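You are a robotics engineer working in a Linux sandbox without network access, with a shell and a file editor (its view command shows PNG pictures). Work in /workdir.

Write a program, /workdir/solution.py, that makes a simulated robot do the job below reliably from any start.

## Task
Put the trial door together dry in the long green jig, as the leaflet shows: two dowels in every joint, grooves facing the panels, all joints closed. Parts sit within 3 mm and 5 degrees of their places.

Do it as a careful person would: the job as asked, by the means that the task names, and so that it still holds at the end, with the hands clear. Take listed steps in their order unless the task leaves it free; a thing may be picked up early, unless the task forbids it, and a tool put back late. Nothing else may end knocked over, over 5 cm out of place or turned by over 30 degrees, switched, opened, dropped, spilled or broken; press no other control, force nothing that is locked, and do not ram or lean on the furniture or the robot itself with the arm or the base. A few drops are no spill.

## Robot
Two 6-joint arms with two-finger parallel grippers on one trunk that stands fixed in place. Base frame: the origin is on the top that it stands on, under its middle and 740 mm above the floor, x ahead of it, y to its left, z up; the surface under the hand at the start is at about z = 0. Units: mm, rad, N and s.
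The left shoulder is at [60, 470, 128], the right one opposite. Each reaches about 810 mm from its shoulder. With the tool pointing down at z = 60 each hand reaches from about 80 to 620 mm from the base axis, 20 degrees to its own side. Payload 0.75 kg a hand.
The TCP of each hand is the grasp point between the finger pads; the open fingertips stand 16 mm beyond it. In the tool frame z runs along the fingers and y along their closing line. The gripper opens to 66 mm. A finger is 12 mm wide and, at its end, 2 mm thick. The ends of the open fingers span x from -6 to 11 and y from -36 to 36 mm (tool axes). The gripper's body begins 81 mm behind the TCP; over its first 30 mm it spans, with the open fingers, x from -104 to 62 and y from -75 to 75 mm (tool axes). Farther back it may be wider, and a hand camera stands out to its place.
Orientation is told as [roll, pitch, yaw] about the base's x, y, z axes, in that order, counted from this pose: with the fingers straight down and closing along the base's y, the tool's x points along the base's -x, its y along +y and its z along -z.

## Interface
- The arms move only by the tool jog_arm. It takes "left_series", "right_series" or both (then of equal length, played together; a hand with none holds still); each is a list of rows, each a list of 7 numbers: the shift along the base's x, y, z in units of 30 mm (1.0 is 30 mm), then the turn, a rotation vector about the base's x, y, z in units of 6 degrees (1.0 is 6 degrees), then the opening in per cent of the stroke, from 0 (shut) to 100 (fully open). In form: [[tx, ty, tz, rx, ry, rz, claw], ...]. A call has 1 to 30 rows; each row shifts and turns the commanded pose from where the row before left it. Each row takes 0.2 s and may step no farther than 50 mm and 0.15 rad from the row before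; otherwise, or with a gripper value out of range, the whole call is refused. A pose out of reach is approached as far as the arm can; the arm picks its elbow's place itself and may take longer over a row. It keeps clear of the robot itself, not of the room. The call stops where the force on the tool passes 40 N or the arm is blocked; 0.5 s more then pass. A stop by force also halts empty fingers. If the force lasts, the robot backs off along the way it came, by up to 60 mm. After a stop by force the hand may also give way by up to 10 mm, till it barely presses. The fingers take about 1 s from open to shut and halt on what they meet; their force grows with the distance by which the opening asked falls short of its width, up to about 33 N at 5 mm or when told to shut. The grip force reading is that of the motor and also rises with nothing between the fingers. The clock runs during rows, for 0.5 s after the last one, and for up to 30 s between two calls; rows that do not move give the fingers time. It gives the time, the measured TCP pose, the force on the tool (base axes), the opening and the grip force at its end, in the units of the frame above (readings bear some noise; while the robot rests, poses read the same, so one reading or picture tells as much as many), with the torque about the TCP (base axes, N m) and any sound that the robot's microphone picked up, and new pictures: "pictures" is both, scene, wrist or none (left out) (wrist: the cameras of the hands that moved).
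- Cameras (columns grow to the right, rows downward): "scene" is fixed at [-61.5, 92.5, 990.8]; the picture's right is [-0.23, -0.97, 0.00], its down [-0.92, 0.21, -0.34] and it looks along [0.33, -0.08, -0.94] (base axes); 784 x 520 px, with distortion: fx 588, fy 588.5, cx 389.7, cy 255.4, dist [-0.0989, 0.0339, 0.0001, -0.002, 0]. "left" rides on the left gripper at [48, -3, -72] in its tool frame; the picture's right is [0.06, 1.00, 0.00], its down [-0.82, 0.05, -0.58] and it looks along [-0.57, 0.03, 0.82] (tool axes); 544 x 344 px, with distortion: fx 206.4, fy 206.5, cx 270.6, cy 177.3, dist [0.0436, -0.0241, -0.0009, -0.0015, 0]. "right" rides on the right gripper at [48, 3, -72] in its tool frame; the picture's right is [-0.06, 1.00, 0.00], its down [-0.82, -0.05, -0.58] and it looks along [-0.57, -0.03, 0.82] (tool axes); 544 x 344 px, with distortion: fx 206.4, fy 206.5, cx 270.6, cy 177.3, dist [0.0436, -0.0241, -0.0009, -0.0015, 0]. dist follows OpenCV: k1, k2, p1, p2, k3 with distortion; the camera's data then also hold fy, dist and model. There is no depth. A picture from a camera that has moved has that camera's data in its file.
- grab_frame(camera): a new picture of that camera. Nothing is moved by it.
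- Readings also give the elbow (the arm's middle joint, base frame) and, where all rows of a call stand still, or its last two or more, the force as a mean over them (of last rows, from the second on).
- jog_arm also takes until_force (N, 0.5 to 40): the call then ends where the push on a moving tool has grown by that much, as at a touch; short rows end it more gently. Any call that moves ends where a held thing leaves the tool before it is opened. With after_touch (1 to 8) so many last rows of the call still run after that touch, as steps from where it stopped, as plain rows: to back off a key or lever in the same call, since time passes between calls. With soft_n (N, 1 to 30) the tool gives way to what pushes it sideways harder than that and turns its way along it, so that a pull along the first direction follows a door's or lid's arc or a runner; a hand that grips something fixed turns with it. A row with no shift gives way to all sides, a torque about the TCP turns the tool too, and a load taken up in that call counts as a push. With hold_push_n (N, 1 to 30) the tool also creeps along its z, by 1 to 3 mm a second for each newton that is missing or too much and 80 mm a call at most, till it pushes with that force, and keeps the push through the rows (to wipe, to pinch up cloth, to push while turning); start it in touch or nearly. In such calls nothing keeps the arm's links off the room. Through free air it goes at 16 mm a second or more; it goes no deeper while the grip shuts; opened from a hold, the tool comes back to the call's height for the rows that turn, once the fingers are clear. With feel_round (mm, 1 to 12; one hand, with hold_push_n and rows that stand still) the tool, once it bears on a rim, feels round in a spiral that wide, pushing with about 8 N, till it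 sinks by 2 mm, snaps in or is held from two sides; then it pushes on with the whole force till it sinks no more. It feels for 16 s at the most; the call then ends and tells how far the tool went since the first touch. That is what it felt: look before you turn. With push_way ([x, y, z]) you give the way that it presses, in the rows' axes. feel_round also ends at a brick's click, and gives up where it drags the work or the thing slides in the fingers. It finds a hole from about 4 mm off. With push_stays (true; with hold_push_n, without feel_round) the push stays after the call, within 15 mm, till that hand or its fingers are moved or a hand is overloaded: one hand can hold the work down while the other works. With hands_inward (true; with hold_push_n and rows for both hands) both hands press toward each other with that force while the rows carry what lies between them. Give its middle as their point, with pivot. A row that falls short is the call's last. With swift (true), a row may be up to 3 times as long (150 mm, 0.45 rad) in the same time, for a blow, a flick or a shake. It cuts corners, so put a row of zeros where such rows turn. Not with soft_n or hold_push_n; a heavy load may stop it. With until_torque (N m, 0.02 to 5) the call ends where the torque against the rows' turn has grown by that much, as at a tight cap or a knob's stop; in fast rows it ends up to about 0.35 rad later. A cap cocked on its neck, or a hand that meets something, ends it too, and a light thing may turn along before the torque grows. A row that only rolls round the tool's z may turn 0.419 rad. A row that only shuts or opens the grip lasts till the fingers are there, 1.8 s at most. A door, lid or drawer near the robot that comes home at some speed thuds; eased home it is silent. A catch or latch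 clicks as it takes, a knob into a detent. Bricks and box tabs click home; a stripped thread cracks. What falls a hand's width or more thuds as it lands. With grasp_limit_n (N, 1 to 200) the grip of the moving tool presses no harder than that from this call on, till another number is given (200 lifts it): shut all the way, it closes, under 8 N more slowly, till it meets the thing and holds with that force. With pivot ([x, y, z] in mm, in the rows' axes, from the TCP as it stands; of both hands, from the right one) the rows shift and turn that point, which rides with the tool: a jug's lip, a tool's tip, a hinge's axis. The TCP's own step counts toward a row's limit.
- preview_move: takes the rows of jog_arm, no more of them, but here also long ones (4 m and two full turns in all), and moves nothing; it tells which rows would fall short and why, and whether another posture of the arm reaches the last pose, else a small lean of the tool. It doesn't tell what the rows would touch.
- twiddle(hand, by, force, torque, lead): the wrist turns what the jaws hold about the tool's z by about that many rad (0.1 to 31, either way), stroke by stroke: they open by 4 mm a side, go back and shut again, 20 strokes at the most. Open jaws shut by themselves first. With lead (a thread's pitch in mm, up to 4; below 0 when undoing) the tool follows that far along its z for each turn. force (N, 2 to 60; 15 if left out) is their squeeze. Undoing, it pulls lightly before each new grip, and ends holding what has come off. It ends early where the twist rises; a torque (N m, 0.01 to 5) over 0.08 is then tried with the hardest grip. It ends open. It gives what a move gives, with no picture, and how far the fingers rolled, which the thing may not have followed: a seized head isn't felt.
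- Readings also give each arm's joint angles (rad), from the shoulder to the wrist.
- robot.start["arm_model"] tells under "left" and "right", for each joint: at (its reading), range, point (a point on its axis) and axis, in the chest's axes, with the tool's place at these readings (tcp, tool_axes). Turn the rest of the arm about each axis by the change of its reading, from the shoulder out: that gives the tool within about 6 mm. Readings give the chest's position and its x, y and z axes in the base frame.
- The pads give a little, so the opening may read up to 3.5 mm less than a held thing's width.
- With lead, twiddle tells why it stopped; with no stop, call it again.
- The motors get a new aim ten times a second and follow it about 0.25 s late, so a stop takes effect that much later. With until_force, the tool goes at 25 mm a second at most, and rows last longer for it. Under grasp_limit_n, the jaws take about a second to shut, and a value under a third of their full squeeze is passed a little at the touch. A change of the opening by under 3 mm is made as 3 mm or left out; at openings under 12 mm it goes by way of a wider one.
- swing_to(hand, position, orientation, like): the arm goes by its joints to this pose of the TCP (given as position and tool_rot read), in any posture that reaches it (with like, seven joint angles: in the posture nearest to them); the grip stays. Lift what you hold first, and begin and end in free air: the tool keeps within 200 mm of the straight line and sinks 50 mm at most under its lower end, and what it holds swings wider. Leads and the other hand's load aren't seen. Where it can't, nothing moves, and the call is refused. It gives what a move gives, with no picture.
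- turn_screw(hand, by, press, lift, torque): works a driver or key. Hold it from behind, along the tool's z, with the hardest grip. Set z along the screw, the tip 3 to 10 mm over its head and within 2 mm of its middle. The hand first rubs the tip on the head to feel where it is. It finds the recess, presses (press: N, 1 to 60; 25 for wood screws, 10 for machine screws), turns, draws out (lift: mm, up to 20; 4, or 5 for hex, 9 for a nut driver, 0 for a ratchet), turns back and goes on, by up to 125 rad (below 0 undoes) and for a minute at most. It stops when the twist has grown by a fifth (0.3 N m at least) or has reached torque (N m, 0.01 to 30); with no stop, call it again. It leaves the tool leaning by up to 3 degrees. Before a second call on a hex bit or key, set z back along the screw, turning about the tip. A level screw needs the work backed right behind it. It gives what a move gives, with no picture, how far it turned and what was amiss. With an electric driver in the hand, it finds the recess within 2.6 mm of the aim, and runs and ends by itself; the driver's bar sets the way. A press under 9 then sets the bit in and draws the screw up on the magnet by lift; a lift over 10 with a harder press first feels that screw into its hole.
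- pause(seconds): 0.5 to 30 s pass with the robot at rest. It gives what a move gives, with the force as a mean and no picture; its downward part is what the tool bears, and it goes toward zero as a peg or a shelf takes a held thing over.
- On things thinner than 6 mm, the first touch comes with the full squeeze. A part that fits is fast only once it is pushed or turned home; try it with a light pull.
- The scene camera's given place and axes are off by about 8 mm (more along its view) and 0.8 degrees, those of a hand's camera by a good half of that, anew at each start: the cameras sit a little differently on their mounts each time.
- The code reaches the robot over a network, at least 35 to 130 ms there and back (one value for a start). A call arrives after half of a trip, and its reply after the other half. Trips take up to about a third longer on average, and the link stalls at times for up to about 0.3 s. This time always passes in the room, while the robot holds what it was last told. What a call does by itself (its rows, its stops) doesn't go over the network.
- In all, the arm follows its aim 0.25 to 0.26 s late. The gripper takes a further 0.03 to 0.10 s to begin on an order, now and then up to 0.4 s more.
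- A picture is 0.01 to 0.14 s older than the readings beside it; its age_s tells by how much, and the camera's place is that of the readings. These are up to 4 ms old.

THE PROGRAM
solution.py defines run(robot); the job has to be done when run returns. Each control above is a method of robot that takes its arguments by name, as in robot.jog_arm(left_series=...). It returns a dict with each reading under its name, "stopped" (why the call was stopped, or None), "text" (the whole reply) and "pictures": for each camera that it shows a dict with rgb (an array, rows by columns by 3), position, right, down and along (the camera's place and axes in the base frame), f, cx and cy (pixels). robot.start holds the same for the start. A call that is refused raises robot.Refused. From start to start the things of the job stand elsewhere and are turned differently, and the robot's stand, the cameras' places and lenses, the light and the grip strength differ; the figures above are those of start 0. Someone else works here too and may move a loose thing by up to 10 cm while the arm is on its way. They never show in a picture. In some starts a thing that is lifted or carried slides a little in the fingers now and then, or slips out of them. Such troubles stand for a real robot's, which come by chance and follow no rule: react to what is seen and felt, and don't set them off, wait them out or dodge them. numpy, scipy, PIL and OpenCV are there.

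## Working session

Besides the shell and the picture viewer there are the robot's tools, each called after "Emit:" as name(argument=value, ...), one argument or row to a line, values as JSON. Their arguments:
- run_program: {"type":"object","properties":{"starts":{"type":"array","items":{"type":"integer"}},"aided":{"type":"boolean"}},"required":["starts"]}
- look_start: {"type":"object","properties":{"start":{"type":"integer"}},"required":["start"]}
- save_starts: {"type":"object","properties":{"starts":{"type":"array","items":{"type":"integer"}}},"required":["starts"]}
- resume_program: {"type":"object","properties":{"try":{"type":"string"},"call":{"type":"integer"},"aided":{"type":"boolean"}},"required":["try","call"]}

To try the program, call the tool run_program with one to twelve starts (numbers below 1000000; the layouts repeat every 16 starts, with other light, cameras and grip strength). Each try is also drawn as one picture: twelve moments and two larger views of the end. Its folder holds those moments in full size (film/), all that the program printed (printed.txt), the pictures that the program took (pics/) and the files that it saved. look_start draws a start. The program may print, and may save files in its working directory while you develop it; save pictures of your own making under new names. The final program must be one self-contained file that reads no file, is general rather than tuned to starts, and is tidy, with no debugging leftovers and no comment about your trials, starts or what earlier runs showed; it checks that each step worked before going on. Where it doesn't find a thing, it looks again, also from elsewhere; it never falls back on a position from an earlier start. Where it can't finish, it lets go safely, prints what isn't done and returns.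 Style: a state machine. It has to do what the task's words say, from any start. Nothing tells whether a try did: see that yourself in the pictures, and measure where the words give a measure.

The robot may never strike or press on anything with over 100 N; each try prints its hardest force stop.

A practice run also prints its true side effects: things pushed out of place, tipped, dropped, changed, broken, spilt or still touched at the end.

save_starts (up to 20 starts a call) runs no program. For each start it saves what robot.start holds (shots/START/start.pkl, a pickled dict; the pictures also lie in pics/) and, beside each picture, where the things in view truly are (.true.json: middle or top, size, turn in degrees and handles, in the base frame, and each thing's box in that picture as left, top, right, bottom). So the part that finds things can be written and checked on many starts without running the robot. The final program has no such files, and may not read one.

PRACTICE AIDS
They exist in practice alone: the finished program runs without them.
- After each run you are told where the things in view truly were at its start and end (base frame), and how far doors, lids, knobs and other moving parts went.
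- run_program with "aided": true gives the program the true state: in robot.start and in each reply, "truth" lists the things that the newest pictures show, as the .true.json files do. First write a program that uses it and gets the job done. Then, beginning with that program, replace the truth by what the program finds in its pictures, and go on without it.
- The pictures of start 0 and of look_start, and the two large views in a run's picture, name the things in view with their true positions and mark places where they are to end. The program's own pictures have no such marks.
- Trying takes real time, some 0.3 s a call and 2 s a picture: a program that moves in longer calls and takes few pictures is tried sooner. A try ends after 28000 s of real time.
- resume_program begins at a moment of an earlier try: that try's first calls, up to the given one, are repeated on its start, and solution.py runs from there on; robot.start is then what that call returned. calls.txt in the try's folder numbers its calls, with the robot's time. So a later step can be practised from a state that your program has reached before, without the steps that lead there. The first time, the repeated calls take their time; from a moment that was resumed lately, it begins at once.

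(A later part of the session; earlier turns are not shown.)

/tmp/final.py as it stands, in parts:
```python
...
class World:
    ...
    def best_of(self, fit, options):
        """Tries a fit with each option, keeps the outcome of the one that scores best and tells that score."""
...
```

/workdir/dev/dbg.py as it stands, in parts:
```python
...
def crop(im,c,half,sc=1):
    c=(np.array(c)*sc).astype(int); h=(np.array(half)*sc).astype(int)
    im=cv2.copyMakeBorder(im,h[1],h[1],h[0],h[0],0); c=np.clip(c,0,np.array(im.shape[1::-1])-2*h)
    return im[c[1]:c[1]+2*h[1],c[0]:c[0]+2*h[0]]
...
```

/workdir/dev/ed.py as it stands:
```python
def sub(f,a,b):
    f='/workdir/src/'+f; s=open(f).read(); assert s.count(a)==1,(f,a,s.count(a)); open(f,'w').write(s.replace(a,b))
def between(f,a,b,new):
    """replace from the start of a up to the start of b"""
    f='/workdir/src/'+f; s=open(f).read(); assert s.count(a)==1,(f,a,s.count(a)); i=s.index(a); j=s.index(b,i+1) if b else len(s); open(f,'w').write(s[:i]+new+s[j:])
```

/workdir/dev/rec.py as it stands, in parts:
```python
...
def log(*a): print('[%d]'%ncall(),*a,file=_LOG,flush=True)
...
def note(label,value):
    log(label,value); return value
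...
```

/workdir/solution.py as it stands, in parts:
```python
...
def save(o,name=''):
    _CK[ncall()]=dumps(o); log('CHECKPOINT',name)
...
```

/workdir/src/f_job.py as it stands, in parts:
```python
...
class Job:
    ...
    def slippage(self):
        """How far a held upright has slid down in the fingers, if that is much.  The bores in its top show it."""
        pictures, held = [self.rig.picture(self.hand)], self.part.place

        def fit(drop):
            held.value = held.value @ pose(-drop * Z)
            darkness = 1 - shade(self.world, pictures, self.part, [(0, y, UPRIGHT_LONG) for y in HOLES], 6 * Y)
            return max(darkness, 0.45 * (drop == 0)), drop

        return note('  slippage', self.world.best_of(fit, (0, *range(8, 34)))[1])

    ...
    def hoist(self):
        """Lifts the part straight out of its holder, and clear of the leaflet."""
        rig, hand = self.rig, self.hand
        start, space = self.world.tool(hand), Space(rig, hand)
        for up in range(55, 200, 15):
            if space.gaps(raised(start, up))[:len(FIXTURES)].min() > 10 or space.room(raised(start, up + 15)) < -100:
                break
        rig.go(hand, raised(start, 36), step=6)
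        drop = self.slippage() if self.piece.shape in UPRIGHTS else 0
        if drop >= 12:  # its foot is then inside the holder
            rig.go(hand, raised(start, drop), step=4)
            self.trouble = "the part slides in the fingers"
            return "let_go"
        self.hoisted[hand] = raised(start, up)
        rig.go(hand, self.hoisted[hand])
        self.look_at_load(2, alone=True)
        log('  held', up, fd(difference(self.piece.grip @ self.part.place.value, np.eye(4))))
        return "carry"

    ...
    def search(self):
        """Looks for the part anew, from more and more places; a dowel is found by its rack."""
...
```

```bash
cd /workdir && sed -n 1,270p src/f_job.py
```

```text
# ----------------------------------------------------------------------------------- the job

HOME = {"left": pose((350, 460, 300), pointing(-45)), "right": pose((340, -540, 300), pointing(60))}
SLIDE_HEIGHT = {STILE: 27.0, MUNTIN: 27.0, PANEL: 36.0}  # at which a part passes over the dowels to its neighbour
GRIP_DEPTHS = {DOWEL: (11,), LOWER_RAIL: (13,), UPPER_RAIL: (20, 16, 12), FALLEN_RAIL: (9,)}
APPROACH = 13.0  # the gap up to which a part is carried before it is aimed by sight
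ENGAGED = 3.3  # how far aside from its seat a part may be with the panel still in the groove
LEEWAYS = {LOWER_RAIL: (0.8, 0.8, 1.5), DOWEL: (0.4, 0.4, 1.5), STILE: (0.5, 0.5, 1.5), MUNTIN: (0.5, 0.5, 1.5),
           PANEL: (0.9, 1.5, 3), UPPER_RAIL: (0.4, 0.4, 1.5)}  # within which a part is aimed before it is lowered

# How far a part is likely to shift and turn, in its own axes: in the fingers between two looks, and off its seat.
HELD_PLAY = np.array([0.003, 0.12, 0.2, 0.003, 1e-4, 1e-4])
RACKED_PLAY = (0.2, 0.2, 0.3, 0.005, 0.005, 1e-4)
SEATED_PLAY = {LOWER_RAIL: (0.2, 0.5, 0.05, 1e-4, 1e-4, 3e-4), DOWEL: (0.1, 0.1, 0.5, 0.01, 0.01, 1e-4),
               STILE: (0.15, 0.15, 0.25, 0.005, 0.008, 0.004), MUNTIN: (0.15, 0.15, 0.25, 0.005, 0.008, 0.004),
               PANEL: (0.3, 1, 0.4, 0.003, 0.008, 0.003), UPPER_RAIL: (1.2, 0.6, 0.8, 0.004, 0.008, 0.004)}

# The state that mends it when a state goes wrong, and how often a state is entered for one piece at the most.
REMEDIES = {"take_stock": "survey", "choose": "search", "reach": "search", "grasp": "let_go", "hoist": "carry",
            "slide": "back_off", "zip": "back_off", "poise": "back_off", "lower": "lift", "push": "lift",
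            "press": "revisit", "check": "regrip", "regrip": "let_go"}
ENDINGS = {"give_up": "withdraw", "withdraw": "retire", "retire": "report"}
PATIENCE = {"zip": 12, "back_off": 12, "poise": 30, "lower": 30, "lift": 30, "check": 14}

# Where the left hand looks round from, counted from the jig's middle, with heading and tilt.  The right mirrors it.
OUTLOOKS = (((-40, 170, 260), 0, 0), ((60, 290, 290), -90, 0), ((-10, 170, 270), 50, 0), ((-80, 130, 140), 0, 20),
            ((-30, 150, 120), -70, 0), ((0, 170, 200), -90, 30), ((110, 190, 260), -20, 0))

# How a hand watches a point of the door, the best first: distance, swing toward the front, slant, and the fingers' dip.
VIEWS = tuple(sorted(product((180, 210, 250, 300, 360), (45, 33, 57, 22, 70, 12), (72, 60, 82, 48), (12, 21, 34)),
                     key=lambda view: np.abs(np.subtract(view, (0, 45, 72, 0))) @ (1, 2, 2, 3)))
FRONT_VIEWS = (*product((150, 180), (57, 70, 45), (48, 36), (34, 21)), *VIEWS)


class Tipped(Trouble):
    """The door leans on the side of the jig's slot."""


class Piece:
    """A place in the door: what goes there, on which piece it sits and where, and which hand puts it there."""

    def __init__(self, name, shape, hand, support, seat, sideways=0):
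        self.name, self.shape, self.hand, self.support, self.seat = name, shape, hand, support, seat
        self.sideways = sideways  # it is slid in from its own +y (1) or -y (-1), so that groove and panel meet
        self.body = self.grip = None
        self.entry = {LOWER_RAIL: JIG_TOP - JIG_FLOOR, PANEL: GROOVE_DEEP, UPPER_RAIL: DOWEL_LONG - UPRIGHT_BORE,
                      DOWEL: support and support.shape.size[2] - seat[2, 3]}.get(shape, DOWEL_LONG - RAIL_BORE)

    def dowel_in(self, *shapes):
        return self.shape is DOWEL and self.support.shape in shapes


def next_aim(misses, spread):
    """The offset from its seat at which a part is likeliest to enter, after it has not at these."""
    offsets = np.mgrid[-16:17, -16:17, -8:9].reshape(3, -1).T * np.divide(spread, 4)
    odds = (1 + norm(offsets / spread, axis=1) ** 2 / 3) ** -2.5
    for miss in misses:
        odds *= 1 - 0.85 * np.exp(-norm(offsets - miss, axis=1) ** 2 / 1.5)
    return offsets[odds.argmax()]


def grip_at(hand, offset, height, tilt):
    """The tool's pose in a part's axes when it grips so far toward the hand's own side, and is tilted that way."""
    return pose((0, offset * SIDE[hand], height), pointing(-90 * SIDE[hand], tilt)) @ pose(-FINGERTIP)


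def steepest(hand, point):
    """The steepest pose, with the fingers closing through the door, in which a hand's fingertips reach a point."""
    poses = [pose(point) @ grip_at(hand, 0, 0, tilt) for tilt in range(0, 69, 3)]
    return next((T for T in poses if inverse(hand, T)[2] > 50 * DEG), poses[-1])


def leaflet(jig, offset):
    """The pieces in the leaflet's order.  Where that is free, it suits a jig that stands so far to the left."""
    rail = Piece("bottom rail", LOWER_RAIL, "left", jig, pose(JIG_FLOOR * Z))
    groove = RAIL_HIGH - GROOVE_DEEP
    filling = [Piece("right stile", STILE, "left", rail, pose((0, JOINTS[2], RAIL_HIGH))),
               Piece("right panel", PANEL, "right", rail, pose((0, JOINTS[2] / 2, groove))),
               Piece("muntin", MUNTIN, "left", rail, pose((0, JOINTS[1], RAIL_HIGH))),
               Piece("left panel", PANEL, "right", rail, pose((0, JOINTS[0] / 2, groove))),
               Piece("left stile", STILE, "left", rail, pose((0, JOINTS[0], RAIL_HIGH)) @ HALF_TURN)]
    lower, upper = [], []
    for upright in filling[::-2]:
        for y in sorted(upright.seat[1, 3] + HOLES, key=lambda y: abs(offset + y)):
            bore, hand = pose((0, y, RAIL_HIGH)), "left" if offset + y > 0 else "right"
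            lower.append(Piece("dowel under the " + upright.name, DOWEL, hand, rail, raised(bore, -RAIL_BORE)))
            upper.append(Piece("dowel in the " + upright.name, DOWEL, hand, upright,
                               inv(upright.seat) @ raised(bore, UPRIGHT_LONG - UPRIGHT_BORE)))
    top = Piece("top rail", UPPER_RAIL, "right", rail, pose((RAIL_HIGH + UPRIGHT_LONG) * Z))
    way = -1 if offset > 25 else 1
    for piece in filling[::way][1:]:
        piece.sideways = way * round(piece.seat[1, 1])
    return [rail, *lower, *filling[::way], *upper, top]


class Job:
    """The state machine.  Each state is a method that returns the name of the next one."""

    def __init__(self, robot):
        self.rig = Rig(robot)
        self.world, self.blank = self.rig.world, self.rig.world.state()
        self.state, self.trouble, self.visits = "survey", None, Counter()
        self.todo, self.done, self.misses, self.pictures = [], [], [], []
        self.watched, self.hoisted = {}, dict(HOME)
        self.jig = self.rack = self.piece = self.part = self.source = self.hand = None

    def run(self):
        while self.state:
            self.visits[self.state] += 1
            if self.visits[self.state] > PATIENCE.get(self.state, 7):
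                self.state = "give_up"
            if self.state != 'take_stock': save(self, '%s %s t=%.0f' % (self.state, self.piece and self.piece.name, self.rig.reply['time_s']))
            try:
                self.state = getattr(self, self.state)()
            except (Trouble, self.rig.robot.Refused) as trouble:
                log('TROUBLE', self.state, trouble)
                self.state, self.trouble = ENDINGS.get(self.state) or self.remedy(trouble), str(trouble)

    def remedy(self, trouble):
        if self.holding() and not self.pinched():
            return "let_go"
        return "straighten" if isinstance(trouble, Tipped) else REMEDIES.get(self.state, self.state)

    # -- looking

    def outlooks(self, hand):
        """The poses to look round from; each time that they are used again they differ."""
        middle, side = self.world.place(self.jig)[:3, 3] * (1, 1, 0), SIDE[hand]
        again = (0, 1, -1)[(self.visits["survey"] + self.visits["search"] - 1) % 3]
        return [pose(middle + (x + 15 * again, y * side, z), pointing((heading + 10 * again) * side, tilt))
                for (x, y, z), heading, tilt in OUTLOOKS]

    def look(self, cameras, seated=()):
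        """Takes pictures, and fits the jig, the rack and these seated bodies to them."""
        pictures = [self.rig.picture(camera) for camera in cameras]
        for body in (self.jig, self.rack):
            body.share = agreement(self.world, pictures, body)
        for body in seated:
            self.refit(pictures, body)
        log('  look', np.round([b.share for b in (self.jig, self.rack, *seated)], 2))
        if seated and abs(self.lean()) > 16:
            raise Tipped("the door has tipped in the jig")
        return pictures

    def refit(self, pictures, body):
        """Fits a seated body, which may have been pushed a little."""
        spread, steady = np.divide(SEATED_PLAY[body.shape], 4), body.shape in (LOWER_RAIL, DOWEL)
        if body is not self.part and not steady:
            splay = 0.4 if body is self.piece.support.body else 0.1
            spread *= (1, 1, 0, 1, 1, 0.3) if body.shape is PANEL else (1, 0, 0, splay, 1, 0.1)
        body.share = track(self.world, pictures, body, spread, steady=steady)

    def watch(self, hand, target, other_poses, views=VIEWS):
        """Puts a hand's camera where it sees a point from the front, out of the other arm's way."""
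        world, side = self.world, SIDE[hand]
        space = Space(self.rig, hand, other_poses=[world.tool(OTHER[hand]), *other_poses], opening=66.0)
        last, there = self.watched.get((hand, views), (np.inf, None))
        if norm(target - last) < 30 and span(world.tool(hand), there) < 15 and space.room(there) > 10:
            return
        for distance, swing, slant, dip in views:
            heading = (swing - 90) * side
            sight, axes = pointing(heading, slant)[:, 2] * distance, pointing(heading, slant - dip)
            T = pose(target - sight - axes @ world.mount[hand].value[:3, 3], axes)
            if space.room(T, 5) > 20 and world.cast(target - sight, sight[None])[0][0] > 1 - 45 / distance:
                log('  watch', hand, distance, swing, slant, dip)
                self.rig.arms[hand].opening, self.watched[hand, views] = 66.0, (target, T)
                return self.rig.travel(hand, T)
        raise Trouble("there is no place to watch from")

    def make_way(self, hand, poses):
        """Sends the other arm home if it is in the way of these poses."""
        other = OTHER[hand]
        space = Space(self.rig, other, floor=0.0, ignore=self.world.bodies, other_poses=poses)
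        if space.room(self.world.tool(other)) < 15:
            self.rig.travel(other, HOME[other])

    # -- the piece in hand

    def seat(self, piece=None):
        piece = piece or self.piece
        return self.world.place(piece.support.body) @ piece.seat

    def ajar(self, aside, height, angle):
        """The part's pose so far aside from its seat and over it, with its top leaning away from its neighbour."""
        side = self.piece.sideways
        return self.seat() @ pose((0, side * aside, height)) @ turn(-angle * side * X, self.lip())

    def mouth(self):
        """The seat that the part is aimed at.  An upright's top is kept free; the top rail follows the uprights."""
        if self.piece.shape is not UPPER_RAIL:
            return self.ajar(0, 0.5, 1.5 * DEG) if self.piece.shape in UPRIGHTS else self.seat()
        leans = [apply(self.world.place(p.body) - self.seat(p), UPRIGHT_LONG * Z)
                 for p in self.done if p.shape in UPRIGHTS]
        return pose(np.median(leans, 0) * (1, 1, 0)) @ self.seat()

    def hover(self, gap):
        """The part's pose at a gap from where it first meets the door."""
        if self.piece.sideways:
            return self.ajar(gap + 4, SLIDE_HEIGHT[self.piece.shape] + 2, 3.5 * DEG)
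        return self.ajar(0, self.piece.entry + gap, 0)

    def poised(self):
        """The pose from which the shoulder alone lowers the part to where it is likeliest to enter the door."""
        piece, way = self.piece, self.rig.effects(self.hand, self.in_tool())[:, 1]
        gap = np.clip(self.height() - piece.entry, 4, 5.5)
        sunk, half = 3.5 if piece.dowel_in(LOWER_RAIL) else 0.5, piece.shape.size[1] / 2
        guided = piece.sideways and piece.shape is not PANEL
        x, y, ends = next_aim(self.misses, (0.6, 1.3, 0.1) if guided else (1, 1, half / 250))
        aim = shifted(self.mouth(), np.array([x, y, piece.entry - sunk, 0, 0, ends / half]))
        aim = shifted(aim, way / way[2] * (gap + sunk))
        play = np.array([0, 2, 0, DEG, 0, 0]) * (piece.shape is PANEL)  # a panel is left as the groove holds it
        return shifted(aim, np.clip(difference(self.world.place(self.part), aim), -play, play))

    def lip(self):
        """The point of the part that first meets the door."""
        return -self.piece.sideways * self.piece.shape.size[1] / 2 * Y

    def in_tool(self, point=(0, 0, 0)):
        return apply(self.part.place.value, point)

    def pinch(self):
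        """The point of the part that lies between the fingers."""
        return apply(inv(self.world.place(self.part)) @ self.world.tool(self.hand), FINGERTIP - 7 * Z) * (0, 1, 1)

    def neighbours(self):
        """The seated bodies round the present piece's place, from the bottom up."""
        piece = self.piece
        return [p.body for p in self.done if p is not piece and (p.shape, piece.shape) != (DOWEL, DOWEL)
                and abs((inv(self.seat()) @ self.seat(p))[1, 3]) < (p.shape.size[1] + piece.shape.size[1]) / 2 + 20]

    def miss(self, goal, point=(0, 0, 0)):
        """By how much a point of the part, and its axes, are off a pose, in the jig's axes."""
        off = difference(self.world.place(self.part) @ pose(point), goal @ pose(point))
        return (off.reshape(2, 3) @ self.world.place(self.jig)[:3, :3]).ravel()

    def height(self):
        return self.miss(self.seat())[2]

    def aside(self, height=0.0):
        """How far the part's leading edge, at a height on it, is short of its place at its neighbour."""
        return self.piece.sideways * apply(inv(self.seat()) @ self.world.place(self.part), height * Z)[1]

    def plumb(self):
        """The part's pose if it stood as high as it does in a door that is plumb."""
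        support = self.piece.support
        return raised(self.seat(support) @ self.piece.seat if support.support else self.seat(), self.height())

    def standing(self):
        """The pieces that stand on the bottom rail, but for the dowels."""
        return [p for p in (*self.done, self.piece)
                if p.shape not in (LOWER_RAIL, DOWEL) and p.body and p.body.bearer not in SIDE]

    def lean(self):
        """How far the door's top has been seen off the jig's middle."""
        tops = [apply(self.world.place(p.body), p.shape.size[2] * Z) for p in self.standing() if p.body.share > 0.6]
        return max((apply(inv(self.world.place(self.jig)), top)[0] for top in tops), key=abs, default=0.0)

    def splay(self):
        """How far the upright that the present dowel is in leans along the door, at the dowel's top."""
        return apply(self.seat() - self.seat(self.piece.support) @ self.piece.seat, DOWEL_LONG * Z)[1]

    def assume_seated(self, tilt=0.0):
        """Takes the finished pieces to be on their seats, in a door that is tilted by so much."""
        for piece in self.done:
            place = piece.seat @ turn(tilt * (piece.shape is LOWER_RAIL) * Y)
            self.world.put(piece.body, piece.support.body, place, SEATED_PLAY[piece.shape])

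    def holding(self):
        return self.part is not None and self.part.bearer == self.hand
```

```bash
cd /workdir && python3 - <<'E'
exec(open('dev/ed.py').read())
sub('f_job.py',"return note('  slippage', self.world.best_of(fit, (0, *range(8, 34)))[1])","return self.world.best_of(fit, (0, *range(8, 34)))[1]")
sub('f_job.py','''        if drop >= 12:  # its''','''        log('  slippage', drop)
        if drop >= 12:  # its''')
E
python3 dev/fin.py /tmp/final.py
python3 - <<'E'
import glob,re
out=[]
for f in sorted(glob.glob('/workdir/runs/0[5-7]*/log.txt')):
    L=open(f).read().splitlines()
    st=None
    for l in L:
        m=re.search(r'## (\w+) (.*) t=',l)
        if m: st=(m.group(1),m.group(2)); first=True
        m=re.search(r'look load ([\d.]+)',l)
        if m and st and st[0]=='carry' and 'dowel' not in st[1] and first:
            out.append((float(m.group(1)),f.split('/')[3],st[1])); first=False
out.sort(); print(len(out)); print(out[:15])
E
```

```text
undefined: set()
unused: set()
attributes never read: set()
2103 lines 109378 bytes
0
[]
```

```bash
cd /workdir && timeout 280 python3 dev/t_plan.py 324 -3 x 2>&1 | tail -8
```

```text
Traceback (most recent call last):
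  File "/workdir/dev/t_plan.py", line 54, in <module>
    try: j.state=getattr(j,st)()
                 ~~~~~~~~~~~~~^^
  File "<string>", line 1657, in hoist
  File "<string>", line 1429, in slippage
  File "<string>", line 983, in picture
AttributeError: 'Fake' object has no attribute 'grab_frame'
```

```bash
cd /workdir && cat dev/t_plan.py; cat dev/lr; ls runs | tail -30; ls runs/071_*/ | head -20; head -c 600 runs/071_start121/log.txt
```

```text
"""t_plan.py x y [first piece]: kinematic dry run of the whole job, with no vision"""
exec(open('/workdir/dev/dbg.py').read())
LAST={}
def log(*a):
    if a[0].strip() in ('grip','watch'): k=a[0].strip()+' '+a[1]; LAST[k]=(LAST.get(k,'')+' | ' if 'watch' in k and k in LAST else '')+' '.join(map(str,a[2:]))
    if a[0].strip()=='touch': LAST['touch '+a[1]]=str(a[2])
def save(*a): pass
peek=save
note=lambda a,b:b
wider=lambda a,b,c:c
class Fake:
    Refused=KeyError
    def __init__(s):
        s.T=dict(HOME); s.open={h:66. for h in SIDE}; s.t=0; s.job=None
        d=pickle.load(open('/workdir/shots/0/start.pkl','rb')); s.start=d
    def reply(s):
        r=dict(time_s=s.t,stopped=None,text='')
        for h in SIDE:
            T=s.T[h]; r[h+'_position']=T[:3,3]; r[h+'_tool_rot']=Rotation.from_matrix(T[:3,:3]@TOOL_DOWN).as_euler('xyz')
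            r[h+'_joint angles']=np.insert(inverse(h,T),2,0); r[h+'_ft_force']=np.zeros(3); r[h+'_gripper_force']=0
            j=s.job; w=s.open[h]
            if j and j.part and (j.state in('grasp','straighten','clasp') or j.part.bearer==h): w=max(w,j.part.shape.size[0]-1)
            r[h+'_grip_width']=w
        return r
    def jog_arm(s,**k):
        for h in SIDE:
            for row in k.get(h+'_series',[]):
                assert norm(row[:3])*30<50 and norm(row[3:6])*6*DEG<0.15,row
                s.T[h]=pose(s.T[h][:3,3]+np.array(row[:3])*30,rot(np.array(row[3:6])*6*DEG)@s.T[h][:3,:3]); s.open[h]=row[6]*.66; s.t+=.2; LAST['elbow']=min('%03d %s %s %s'%(inverse(h,s.T[h])[2]/DEG,h,s.job.state,s.T[h][:3,3].round()),LAST.get('elbow','999'))
        s.t+=.5
        if 'hold_push_n' in k: s.T[s.job.hand]=raised(s.T[s.job.hand],-s.job.height())
        return s.reply()
    def swing_to(s,hand,position,orientation,like):
        s.T[hand]=pose(position,Rotation.from_euler('xyz',orientation).as_matrix()@TOOL_DOWN); return s.reply()
Arm.lead=lambda s,q,w:np.zeros(6); Job.look=lambda *a,**k:[]; track=lambda *a,**k:1.0
_sw=Rig.stroke
def stroke(s,h,path,point,sway=(),force=0,**k):
    j=s.robot.job
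    if force and j.state!='lower' and (j.state=='press' or j.piece.shape not in (DOWEL,UPPER_RAIL)): path=s.line(h,[raised(s.world.tool(h),-j.height()*(.3 if j.piece.shape in UPRIGHTS else 1) if j.state!='press' else apply(j.seat(),j.piece.shape.size[2]*Z)[2]-apply(s.world.tool(h),point)[2])])
    return _sw(s,h,path,point,sway)
Rig.stroke=stroke
def build(x,y,first,rail=None):
    f=Fake(); j=Job(f); f.job=j; w=j.world; j.rig.take(f.reply()); [j.rig.relax(h) for h in SIDE]; J=pose((x,y,0)); Q=turn(Z*np.pi/2)
    add=lambda s,p,R=np.eye(4):w.add(s,J@pose(p)@R,UNSURE)
    j.jig=add(JIG,(0,0,0)); j.rack=add(RACK,(-100,0,0)); add(LOWER_RAIL,*(rail or((46,248,6),Q))); add(UPPER_RAIL,(46,-248,6),Q)
    add(STILE,(-55,336,6),HALF_TURN); add(MUNTIN,(20,336,6)); add(STILE,(95,336,6)); add(PANEL,(30,-317,6),Q); add(PANEL,(30,-374,6),Q)
    for yy,*_ in FULL_RACK.pegs: w.add(DOWEL,pose((0,yy,RACK_FLOOR)),UNSURE,j.rack)
    jig=Piece('jig',JIG,None,None,np.eye(4)); jig.body=j.jig; j.todo=leaflet(jig,y); j.state='choose'
    return f,j
if __name__=='__main__':
  f,j=build(float(sys.argv[1]),float(sys.argv[2]),sys.argv[3]); t0=time.time()
  while j.state:
    st=j.state; j.visits[st]+=1
    try: j.state=getattr(j,st)()
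    except Trouble as e: print('TROUBLE',st,j.piece.name,e,LAST); raise
    if st=='check': print('%-28s t=%4.0f cpu=%3.0f'%(j.piece.name,f.t,time.time()-t0),'; '.join(k+' '+v for k,v in LAST.items()),flush=True); LAST.clear()
#!/bin/bash
# lr run from to [width]: log lines between two calls
grep -v 'CHECKPOINT $' /workdir/runs/$1/log.txt | sed 's/np.float64//g; s/CHECKPOINT/##/; s/  */ /g' | awk -v a=$2 -v b=$3 -F'[][]' '/^\[[0-9]+\]/{n=$2} n>=a && n<=b' | cut -c1-${4:-170}
077_start115
078_start115
079_start115
080_start115
081_start115
082_start115
083_start106
083_start108
083_start115
083_start127
083_start63
083_start66
083_start69
083_start77
083_start78
083_start83
083_start87
083_start97
084_start102
084_start105
084_start106
084_start108
084_start115
084_start127
084_start129
084_start63
084_start66
084_start72
084_start77
084_start87
runs/071_start115/:
calls.txt
ck.00
ck.01
film
film.png
log.txt
pics
printed.txt
rec.00
rec.01
rec.02
solution.py

runs/071_start121/:
calls.txt
ck.00
ck.01
film
film.png
[0] CHECKPOINT survey None t=0
[6]    fit [ 79.  400.4  36.1] [317.8   5.9  -1.2] [-0.    0.12  0.23] 93
[6]    fit [ 24. 351.  20.] [218.1   5.7  -0.5] [-0.   -0.    0.26] 80
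[6]    fit [ 24. 351.  20.] [228. 205.   0.] [  0.     0.   176.62] 63
[27] calibrated 0.86
[27] calibrated 0.85
[27] rack 0.8370436331255565
[27] scene 0.892081240532568
[27]    fit [ 12. 346.  42.] [ 371.  -253.6    5.6] [-0.06  0.4  89.66] 93
[27]    fit [ 12. 346.  42.] [373.5 243.9   6.3] [ 0.1  -0.99 89.64] 85
[27]    fit [ 12. 346.  42.] [ 185.2 -253.1    5.4] [-0.05  0.04 89.69] 49
[27]    fit [ 12. 346.  42.] [ 
```

```bash
cd /workdir && python3 - <<'E'
import glob,re
out=[]
for f in sorted(glob.glob('/workdir/runs/0[5-7]*/log.txt')):
    L=open(f).read().splitlines()
    st=None
    for l in L:
        m=re.search(r'CHECKPOINT (\w+) (.*) t=',l)
        if m: st=(m.group(1),m.group(2)); first=True
        m=re.search(r'look load ([\d.]+)',l)
        if m and st and st[0]=='carry' and 'dowel' not in st[1] and first:
            out.append((float(m.group(1)),f.split('/')[3],st[1])); first=False
out.sort(); print(len(out)); print(*out[:15],sep='\n')
E
sed -i 's/^Arm.lead=lambda s,q,w:np.zeros(6);/Job.slippage=lambda s:0; Arm.lead=lambda s,q,w:np.zeros(6);/' dev/t_plan.py; timeout 280 python3 dev/t_plan.py 324 -3 x 2>&1 | tail -4 | cut -c1-200
```

```text
444
(0.14, '072_start115', 'right stile')
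(0.21, '053_start66', 'left panel')
(0.25, '072_start115', 'right stile')
(0.56, '064_start69', 'bottom rail')
(0.61, '071_start131', 'left stile')
(0.63, '065_start69', 'bottom rail')
(0.63, '065_start72', 'bottom rail')
(0.64, '065_start64', 'bottom rail')
(0.65, '065_start71', 'bottom rail')
(0.65, '069_start107', 'right panel')
(0.65, '069_start98', 'bottom rail')
(0.65, '071_start122', 'bottom rail')
(0.65, '071_start125', 'bottom rail')
(0.66, '059_start87', 'bottom rail')
(0.66, '064_start75', 'bottom rail')
dowel in the right stile     t=1473 cpu= 25 grip right 11 0 0 4.7 65; elbow 057 right reach [ 287. -110.  284.]; watch left 250 45 72 12; touch right 12.6
top rail                     t=1543 cpu= 26 grip right 20 0 27 13.5 49; elbow 048 right carry [324.  -8. 299.]; watch left 180 45 48 12 | 150 57 48 34 | 180 12 72 12; watch right 180 45 72 12
top rail                     t=1660 cpu= 27 elbow 081 left press [324. 156. 217.]; touch both (array([-0.02,  0.02,  0.06]), array([0., 0., 0.])); watch right 180 45 72 12; watch left 180 12 72 12
The door is together.
```

```bash
cd /workdir && python3 dev/fin.py && cp solution.py /tmp/final_085.py && rm -rf /tmp/src_085 && cp -r src /tmp/src_085 && python3 -c "import ast;ast.parse(open('solution.py').read())" && grep -n "open(\|truth\|pickle\|log(\|save(" solution.py; head -40 solution.py; tail -45 solution.py
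```

```text
undefined: set()
unused: set()
attributes never read: set()
2103 lines 109378 bytes
335:    return np.log(np.asarray(rgb, np.float32) + 12) @ mix
740:            total += shown * np.log(0.1 + sample(painted, spots))
742:    filled = np.exp((total + 0.3 * np.log(0.3)) / (views + 0.3))
811:        return share - caution * np.log(abs(scale)), share
"""Dry assembly of the trial door: two rails, three uprights, two panels and twelve dowels.

The shapes of the parts are known; their places are found in pictures.  One Kalman filter holds
the poses of all things together with the errors of the arms' joints and of the cameras' mounts,
and every picture refines it by the edges that it shows.  A state machine works down the leaflet.
Units are mm and rad.  Poses are 4 x 4 matrices in the base frame.
"""
from collections import Counter
from itertools import product, takewhile

import cv2
import numpy as np
from numpy.linalg import inv, norm
from scipy.spatial.distance import cdist
from scipy.spatial.transform import Rotation

# ---------------------------------------------------------------------------------- geometry

X, Y, Z = np.eye(3)
DEG = np.pi / 180


def rot(vector):
    return cv2.Rodrigues(np.asarray(vector, float))[0]


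def rotvec(matrix):
    return Rotation.from_matrix(matrix[:3, :3]).as_rotvec()


def pose(position=(0, 0, 0), rotation=np.eye(3)):
    T = np.eye(4)
    T[:3, :3], T[:3, 3] = rotation, position
    return T


def turn(vector, about=(0, 0, 0)):
    return pose(about - rot(vector) @ about, rot(vector))


        """Takes a part that is still in the hand back to its holder, and feels for the holder's mouth."""
        if not self.part or self.part.bearer not in SIDE or self.piece.body:
            return "withdraw"
        rig, goal, misses = self.rig, self.tool_for(self.source), []
        self.hand = hand = self.part.bearer
        rim = RACK_TOP - RACK_FLOOR if self.part.shape is DOWEL else HOLDER_TOP - HOLDER_FLOOR
        rig.go(hand, raised(self.world.tool(hand), 20), step=5)
        self.make_way(hand, [goal, raised(goal, 60)])
        rig.travel(hand, raised(goal, 50))
        self.look_at_load(2, alone=True)
        for _ in range(20):
            way = rig.effects(hand, self.in_tool())[:3, 1]
            aim = pose(next_aim(misses, (1.2, 1.2, 0.1)) + (rim - 1) * Z + 4 * way / way[2]) @ self.source
            self.nudge(lambda: aim, 0 * Z, (0.5, 0.5, 1.5, 0.015, 0.012, 0.015))
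            rig.sweep(hand, rig.sink(hand, self.in_tool(), 7), self.in_tool())
            misses.append(self.miss(self.source)[:3] * (1, 1, 0))
            rig.sweep(hand, rig.sink(hand, self.in_tool(), 0.5), self.in_tool(), (1.5, 1.5), 4.5)
            if self.miss(self.source)[2] < rim - 5:
                break
            rig.relax(hand)
            rig.go(hand, raised(self.world.tool(hand), 7), step=3)
        rig.go(hand, self.tool_for(self.source), step=3)
        return "withdraw"

    def withdraw(self):
        if self.holding():
            self.world.put(self.part, None, self.world.place(self.part), UNSURE)
            self.rig.jaws(self.hand, self.part.shape.size[0] + 16)
            self.rig.go(self.hand, raised(self.world.tool(self.hand), 45), step=10)
        return "retire"

    def retire(self):
        for hand in SIDE:
            self.rig.travel(hand, HOME[hand])
        return "report"

    def report(self):
        if self.done and not self.todo:
            print("The door is together.")
        else:
            print("Not done:", ", ".join(piece.name for piece in self.todo) or "the whole door", f"({self.trouble})")


def run(robot):
    Job(robot).run()
```

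Emit:
run_program(
  starts=[132,133,134,135,136,137,138,139,140,141,142,143],
)

```text
start 132: the program ran to its end; ended at 2541 s after 1006 calls; force stops 0; side effects: none; picture: runs/085_start132/film.png
truly, at the start (base frame, mm): 
truly, at the end (base frame, mm): white door stile middle [320.0, 1.0, 33.0], turned 90.0 degrees; white door stile middle [320.0, 2.0, 255.0], turned -90.0 degrees; white end rail middle [320.0, 154.0, 144.0], turned -90.0 degrees; white middle rail middle [320.0, 2.0, 144.0], turned 90.0 degrees; white end rail middle [320.0, -150.0, 144.0], turned 91.0 degrees; green door panel middle [320.0, 78.0, 144.0], turned 90.0 degrees; green door panel middle [320.0, -74.0, 144.0], turned 90.0 degrees; bored rail middle [355.0, -534.0, 26.0], turned -90.0 degrees; bored rail middle [296.0, -531.0, 26.0], turned -90.0 degrees; bored rail middle [414.0, -529.0, 26.0], turned -89.0 degrees; bored rail middle [237.0, -534.0, 26.0], turned -90.0 degrees; bored rail middle [473.0, -535.0, 26.0], turned -89.0 degrees; blue-taped backing block middle [492.0, -770.0, 21.0], turned 90.0 degrees; leaflet middle [649.0, -770.0, 133.0], turned -90.0 degrees
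The door is together.

start 133: the program ran to its end; ended at 2496 s after 939 calls; force stops 0; side effects: none; picture: runs/085_start133/film.png
truly, at the start (base frame, mm): 
truly, at the end (base frame, mm): white door stile middle [320.0, 50.0, 33.0], turned 90.0 degrees; white door stile middle [320.0, 50.0, 255.0], turned -90.0 degrees; white end rail middle [321.0, 202.0, 144.0], turned -91.0 degrees; white middle rail middle [320.0, 50.0, 144.0], turned 90.0 degrees; white end rail middle [320.0, -102.0, 144.0], turned 90.0 degrees; green door panel middle [320.0, 127.0, 144.0], turned 90.0 degrees; green door panel middle [320.0, -25.0, 144.0], turned -90.0 degrees; bored rail middle [355.0, -484.0, 26.0], turned -90.0 degrees; bored rail middle [296.0, -481.0, 26.0], turned -90.0 degrees; bored rail middle [414.0, -479.0, 26.0], turned -89.0 degrees; bored rail middle [237.0, -484.0, 26.0], turned -90.0 degrees; bored rail middle [473.0, -485.0, 26.0], turned -89.0 degrees; blue-taped backing block middle [492.0, -720.0, 21.0], turned 90.0 degrees; leaflet middle [649.0, -720.0, 133.0], turned -90.0 degrees
The door is together.

start 134: the program ran to its end; ended at 2469 s after 961 calls; force stops 0; side effects: none; picture: runs/085_start134/film.png
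truly, at the start (base frame, mm): 
truly, at the end (base frame, mm): white door stile middle [320.0, 50.0, 33.0], turned -90.0 degrees; white door stile middle [321.0, 51.0, 255.0], turned -90.0 degrees; white end rail middle [320.0, 203.0, 144.0], turned -90.0 degrees; white middle rail middle [320.0, 51.0, 144.0], turned -90.0 degrees; white end rail middle [320.0, -101.0, 144.0], turned 91.0 degrees; green door panel middle [320.0, 128.0, 144.0], turned 90.0 degrees; green door panel middle [320.0, -25.0, 144.0], turned -90.0 degrees; bored rail middle [355.0, -484.0, 26.0], turned -90.0 degrees; bored rail middle [296.0, -481.0, 26.0], turned -90.0 degrees; bored rail middle [414.0, -479.0, 26.0], turned -89.0 degrees; bored rail middle [237.0, -484.0, 26.0], turned -90.0 degrees; bored rail middle [473.0, -485.0, 26.0], turned -89.0 degrees; blue-taped backing block middle [492.0, -720.0, 21.0], turned 90.0 degrees; leaflet middle [649.0, -720.0, 133.0], turned -90.0 degrees
The door is together.

start 135: the program ran to its end; ended at 2479 s after 1017 calls; force stops 0; side effects: none; picture: runs/085_start135/film.png
truly, at the start (base frame, mm): 
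truly, at the end (base frame, mm): white door stile middle [320.0, 100.0, 33.0], turned 90.0 degrees; white door stile middle [321.0, 101.0, 255.0], turned -90.0 degrees; white end rail middle [320.0, 252.0, 144.0], turned -90.0 degrees; white middle rail middle [320.0, 101.0, 144.0], turned 90.0 degrees; white end rail middle [321.0, -51.0, 144.0], turned 90.0 degrees; green door panel middle [320.0, 176.0, 144.0], turned 90.0 degrees; green door panel middle [320.0, 25.0, 144.0], turned -90.0 degrees; bored rail middle [355.0, -434.0, 26.0], turned -90.0 degrees; bored rail middle [296.0, -431.0, 26.0], turned -90.0 degrees; bored rail middle [414.0, -429.0, 26.0], turned -89.0 degrees; bored rail middle [237.0, -434.0, 26.0], turned -90.0 degrees; bored rail middle [473.0, -435.0, 26.0], turned -89.0 degrees; blue-taped backing block middle [492.0, -670.0, 21.0], turned 90.0 degrees; leaflet middle [649.0, -670.0, 133.0], turned -90.0 degrees
The door is together.

start 136: the program ran to its end; ended at 2365 s after 968 calls; force stops 0; side effects: none; picture: runs/085_start136/film.png
truly, at the start (base frame, mm): 
truly, at the end (base frame, mm): white door stile middle [320.0, 51.0, 33.0], turned 90.0 degrees; white door stile middle [320.0, 51.0, 255.0], turned -90.0 degrees; white end rail middle [320.0, 203.0, 144.0], turned -90.0 degrees; white middle rail middle [320.0, 51.0, 144.0], turned 91.0 degrees; white end rail middle [321.0, -101.0, 144.0], turned 91.0 degrees; green door panel middle [320.0, 127.0, 144.0], turned 90.0 degrees; green door panel middle [321.0, -25.0, 144.0], turned -90.0 degrees; bored rail middle [355.0, -484.0, 26.0], turned -90.0 degrees; bored rail middle [296.0, -481.0, 26.0], turned -90.0 degrees;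 bored rail middle [414.0, -479.0, 26.0], turned -89.0 degrees; bored rail middle [237.0, -484.0, 26.0], turned -90.0 degrees; bored rail middle [473.0, -485.0, 26.0], turned -89.0 degrees; blue-taped backing block middle [492.0, -720.0, 21.0], turned 90.0 degrees; leaflet middle [649.0, -720.0, 133.0], turned -90.0 degrees
The door is together.

start 137: the program ran to its end; ended at 2332 s after 944 calls; force stops 0; side effects: none; picture: runs/085_start137/film.png
truly, at the start (base frame, mm): 
truly, at the end (base frame, mm): white door stile middle [320.0, 0.0, 33.0], turned -90.0 degrees; white door stile middle [320.0, 1.0, 255.0], turned -90.0 degrees; white end rail middle [320.0, 152.0, 144.0], turned -90.0 degrees; white middle rail middle [320.0, 0.0, 144.0], turned 90.0 degrees; white end rail middle [320.0, -151.0, 144.0], turned 90.0 degrees; green door panel middle [320.0, 76.0, 144.0], turned 90.0 degrees; green door panel middle [320.0, -76.0, 144.0], turned 90.0 degrees; bored rail middle [355.0, -534.0, 26.0], turned -90.0 degrees; bored rail middle [296.0, -531.0, 26.0], turned -90.0 degrees; bored rail middle [414.0, -529.0, 26.0], turned -89.0 degrees; bored rail middle [237.0, -534.0, 26.0], turned -90.0 degrees; bored rail middle [473.0, -535.0, 26.0], turned -89.0 degrees; blue-taped backing block middle [492.0, -770.0, 21.0], turned 90.0 degrees; leaflet middle [649.0, -770.0, 133.0], turned -90.0 degrees
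The door is together.

start 138: the program ran to its end; ended at 2420 s after 961 calls; force stops 0; side effects: none; picture: runs/085_start138/film.png
truly, at the start (base frame, mm): 
truly, at the end (base frame, mm): white door stile middle [320.0, 0.0, 33.0], turned -90.0 degrees; white door stile middle [320.0, 0.0, 255.0], turned -90.0 degrees; white end rail middle [320.0, 152.0, 144.0], turned -91.0 degrees; white middle rail middle [320.0, 0.0, 144.0], turned 90.0 degrees; white end rail middle [320.0, -152.0, 144.0], turned 91.0 degrees; green door panel middle [320.0, 76.0, 144.0], turned 90.0 degrees; green door panel middle [320.0, -76.0, 144.0], turned 90.0 degrees; bored rail middle [355.0, -534.0, 26.0], turned -90.0 degrees; bored rail middle [296.0, -531.0, 26.0], turned -90.0 degrees; bored rail middle [414.0, -529.0, 26.0], turned -89.0 degrees; bored rail middle [237.0, -534.0, 26.0], turned -90.0 degrees; bored rail middle [473.0, -535.0, 26.0], turned -89.0 degrees; blue-taped backing block middle [492.0, -770.0, 21.0], turned 90.0 degrees; leaflet middle [649.0, -770.0, 133.0], turned -90.0 degrees
The door is together.

start 139: the program ran to its end; ended at 2495 s after 1028 calls; force stops 0; side effects: none; picture: runs/085_start139/film.png
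truly, at the start (base frame, mm): 
truly, at the end (base frame, mm): white door stile middle [320.0, 49.0, 33.0], turned -90.0 degrees; white door stile middle [321.0, 49.0, 255.0], turned -90.0 degrees; white end rail middle [321.0, 201.0, 144.0], turned -90.0 degrees; white middle rail middle [321.0, 49.0, 144.0], turned 90.0 degrees; white end rail middle [320.0, -103.0, 144.0], turned 90.0 degrees; green door panel middle [321.0, 126.0, 144.0], turned 90.0 degrees; green door panel middle [320.0, -27.0, 144.0], turned -90.0 degrees; bored rail middle [355.0, -484.0, 26.0], turned -90.0 degrees; bored rail middle [296.0, -481.0, 26.0], turned -90.0 degrees; bored rail middle [414.0, -479.0, 26.0], turned -89.0 degrees; bored rail middle [237.0, -484.0, 26.0], turned -90.0 degrees; bored rail middle [473.0, -485.0, 26.0], turned -89.0 degrees; blue-taped backing block middle [492.0, -720.0, 21.0], turned 90.0 degrees; leaflet middle [649.0, -720.0, 133.0], turned -90.0 degrees
The door is together.

start 140: the program ran to its end; ended at 2463 s after 977 calls; force stops 0; side effects: none; picture: runs/085_start140/film.png
truly, at the start (base frame, mm): 
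truly, at the end (base frame, mm): white door stile middle [320.0, 51.0, 33.0], turned -90.0 degrees; white door stile middle [321.0, 51.0, 255.0], turned -90.0 degrees; white end rail middle [321.0, 203.0, 144.0], turned -90.0 degrees; white middle rail middle [320.0, 52.0, 144.0], turned 89.0 degrees; white end rail middle [320.0, -101.0, 144.0], turned 91.0 degrees; green door panel middle [321.0, 128.0, 144.0], turned 90.0 degrees; green door panel middle [320.0, -24.0, 144.0], turned -90.0 degrees; bored rail middle [355.0, -484.0, 26.0], turned -90.0 degrees; bored rail middle [296.0, -481.0, 26.0], turned -90.0 degrees; bored rail middle [414.0, -479.0, 26.0], turned -89.0 degrees; bored rail middle [237.0, -484.0, 26.0], turned -90.0 degrees; bored rail middle [473.0, -485.0, 26.0], turned -89.0 degrees; blue-taped backing block middle [492.0, -720.0, 21.0], turned 90.0 degrees; leaflet middle [649.0, -720.0, 133.0], turned -90.0 degrees
The door is together.

start 141: the program ran to its end; ended at 2296 s after 901 calls; force stops 0; side effects: none; picture: runs/085_start141/film.png
truly, at the start (base frame, mm): 
truly, at the end (base frame, mm): white door stile middle [320.0, 0.0, 33.0], turned -90.0 degrees; white door stile middle [320.0, 1.0, 255.0], turned -90.0 degrees; white end rail middle [320.0, 153.0, 144.0], turned -91.0 degrees; white middle rail middle [320.0, 1.0, 144.0], turned 90.0 degrees; white end rail middle [320.0, -151.0, 144.0], turned 90.0 degrees; green door panel middle [320.0, 78.0, 144.0], turned 90.0 degrees; green door panel middle [320.0, -74.0, 144.0], turned 90.0 degrees; bored rail middle [355.0, -534.0, 26.0], turned -90.0 degrees; bored rail middle [296.0, -531.0, 26.0], turned -90.0 degrees; bored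 rail middle [414.0, -529.0, 26.0], turned -89.0 degrees; bored rail middle [237.0, -534.0, 26.0], turned -90.0 degrees; bored rail middle [473.0, -535.0, 26.0], turned -89.0 degrees; blue-taped backing block middle [492.0, -770.0, 21.0], turned 90.0 degrees; leaflet middle [649.0, -770.0, 133.0], turned -90.0 degrees
The door is together.

start 142: the program ran to its end; ended at 2663 s after 1073 calls; force stops 0; side effects: none; picture: runs/085_start142/film.png
truly, at the start (base frame, mm): 
truly, at the end (base frame, mm): white door stile middle [320.0, 50.0, 33.0], turned 90.0 degrees; white door stile middle [321.0, 51.0, 255.0], turned -90.0 degrees; white end rail middle [320.0, 203.0, 144.0], turned -90.0 degrees; white middle rail middle [320.0, 51.0, 144.0], turned 89.0 degrees; white end rail middle [321.0, -101.0, 144.0], turned 90.0 degrees; green door panel middle [320.0, 126.0, 144.0], turned 90.0 degrees; green door panel middle [320.0, -26.0, 144.0], turned -90.0 degrees; bored rail middle [355.0, -484.0, 26.0], turned -90.0 degrees; bored rail middle [296.0, -481.0, 26.0], turned -90.0 degrees; bored rail middle [414.0, -479.0, 26.0], turned -89.0 degrees; bored rail middle [237.0, -484.0, 26.0], turned -90.0 degrees; bored rail middle [473.0, -485.0, 26.0], turned -89.0 degrees; blue-taped backing block middle [492.0, -720.0, 21.0], turned 90.0 degrees; leaflet middle [649.0, -720.0, 133.0], turned -90.0 degrees
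The door is together.

start 143: the program ran to its end; ended at 2519 s after 985 calls; force stops 0; side effects: none; picture: runs/085_start143/film.png
truly, at the start (base frame, mm): 
truly, at the end (base frame, mm): white door stile middle [320.0, 0.0, 33.0], turned -90.0 degrees; white door stile middle [320.0, 0.0, 255.0], turned -90.0 degrees; white end rail middle [320.0, 152.0, 144.0], turned -90.0 degrees; white middle rail middle [320.0, 0.0, 144.0], turned 90.0 degrees; white end rail middle [319.0, -152.0, 144.0], turned 90.0 degrees; green door panel middle [320.0, 75.0, 144.0], turned 90.0 degrees; green door panel middle [320.0, -75.0, 144.0], turned 90.0 degrees; bored rail middle [355.0, -534.0, 26.0], turned -90.0 degrees; bored rail middle [296.0, -531.0, 26.0], turned -90.0 degrees; bored rail middle [414.0, -529.0, 26.0], turned -89.0 degrees; bored rail middle [237.0, -534.0, 26.0], turned -90.0 degrees; bored rail middle [473.0, -535.0, 26.0], turned -89.0 degrees; blue-taped backing block middle [492.0, -770.0, 21.0], turned 90.0 degrees; leaflet middle [649.0, -770.0, 133.0], turned -90.0 degrees
The door is together.
```

```bash
cd /workdir && cmp solution.py runs/085_start143/solution.py && echo same && python3 - <<'E'
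from PIL import Image, ImageDraw
W,H=600,440
S=Image.new('RGB',(W*3,H*4))
for k,s in enumerate(range(132,144)):
    im=Image.open(f'runs/085_start{s}/film.png').convert('RGB').crop((100,630,540,953)).resize((W,H),Image.LANCZOS)
    ImageDraw.Draw(im).text((4,4),str(s),fill='yellow'); S.paste(im,(k%3*W,k//3*H))
S.save('pics/ends_085.png')
E
cat runs/085_start132/printed.txt
```

```text
same
The door is together.
```

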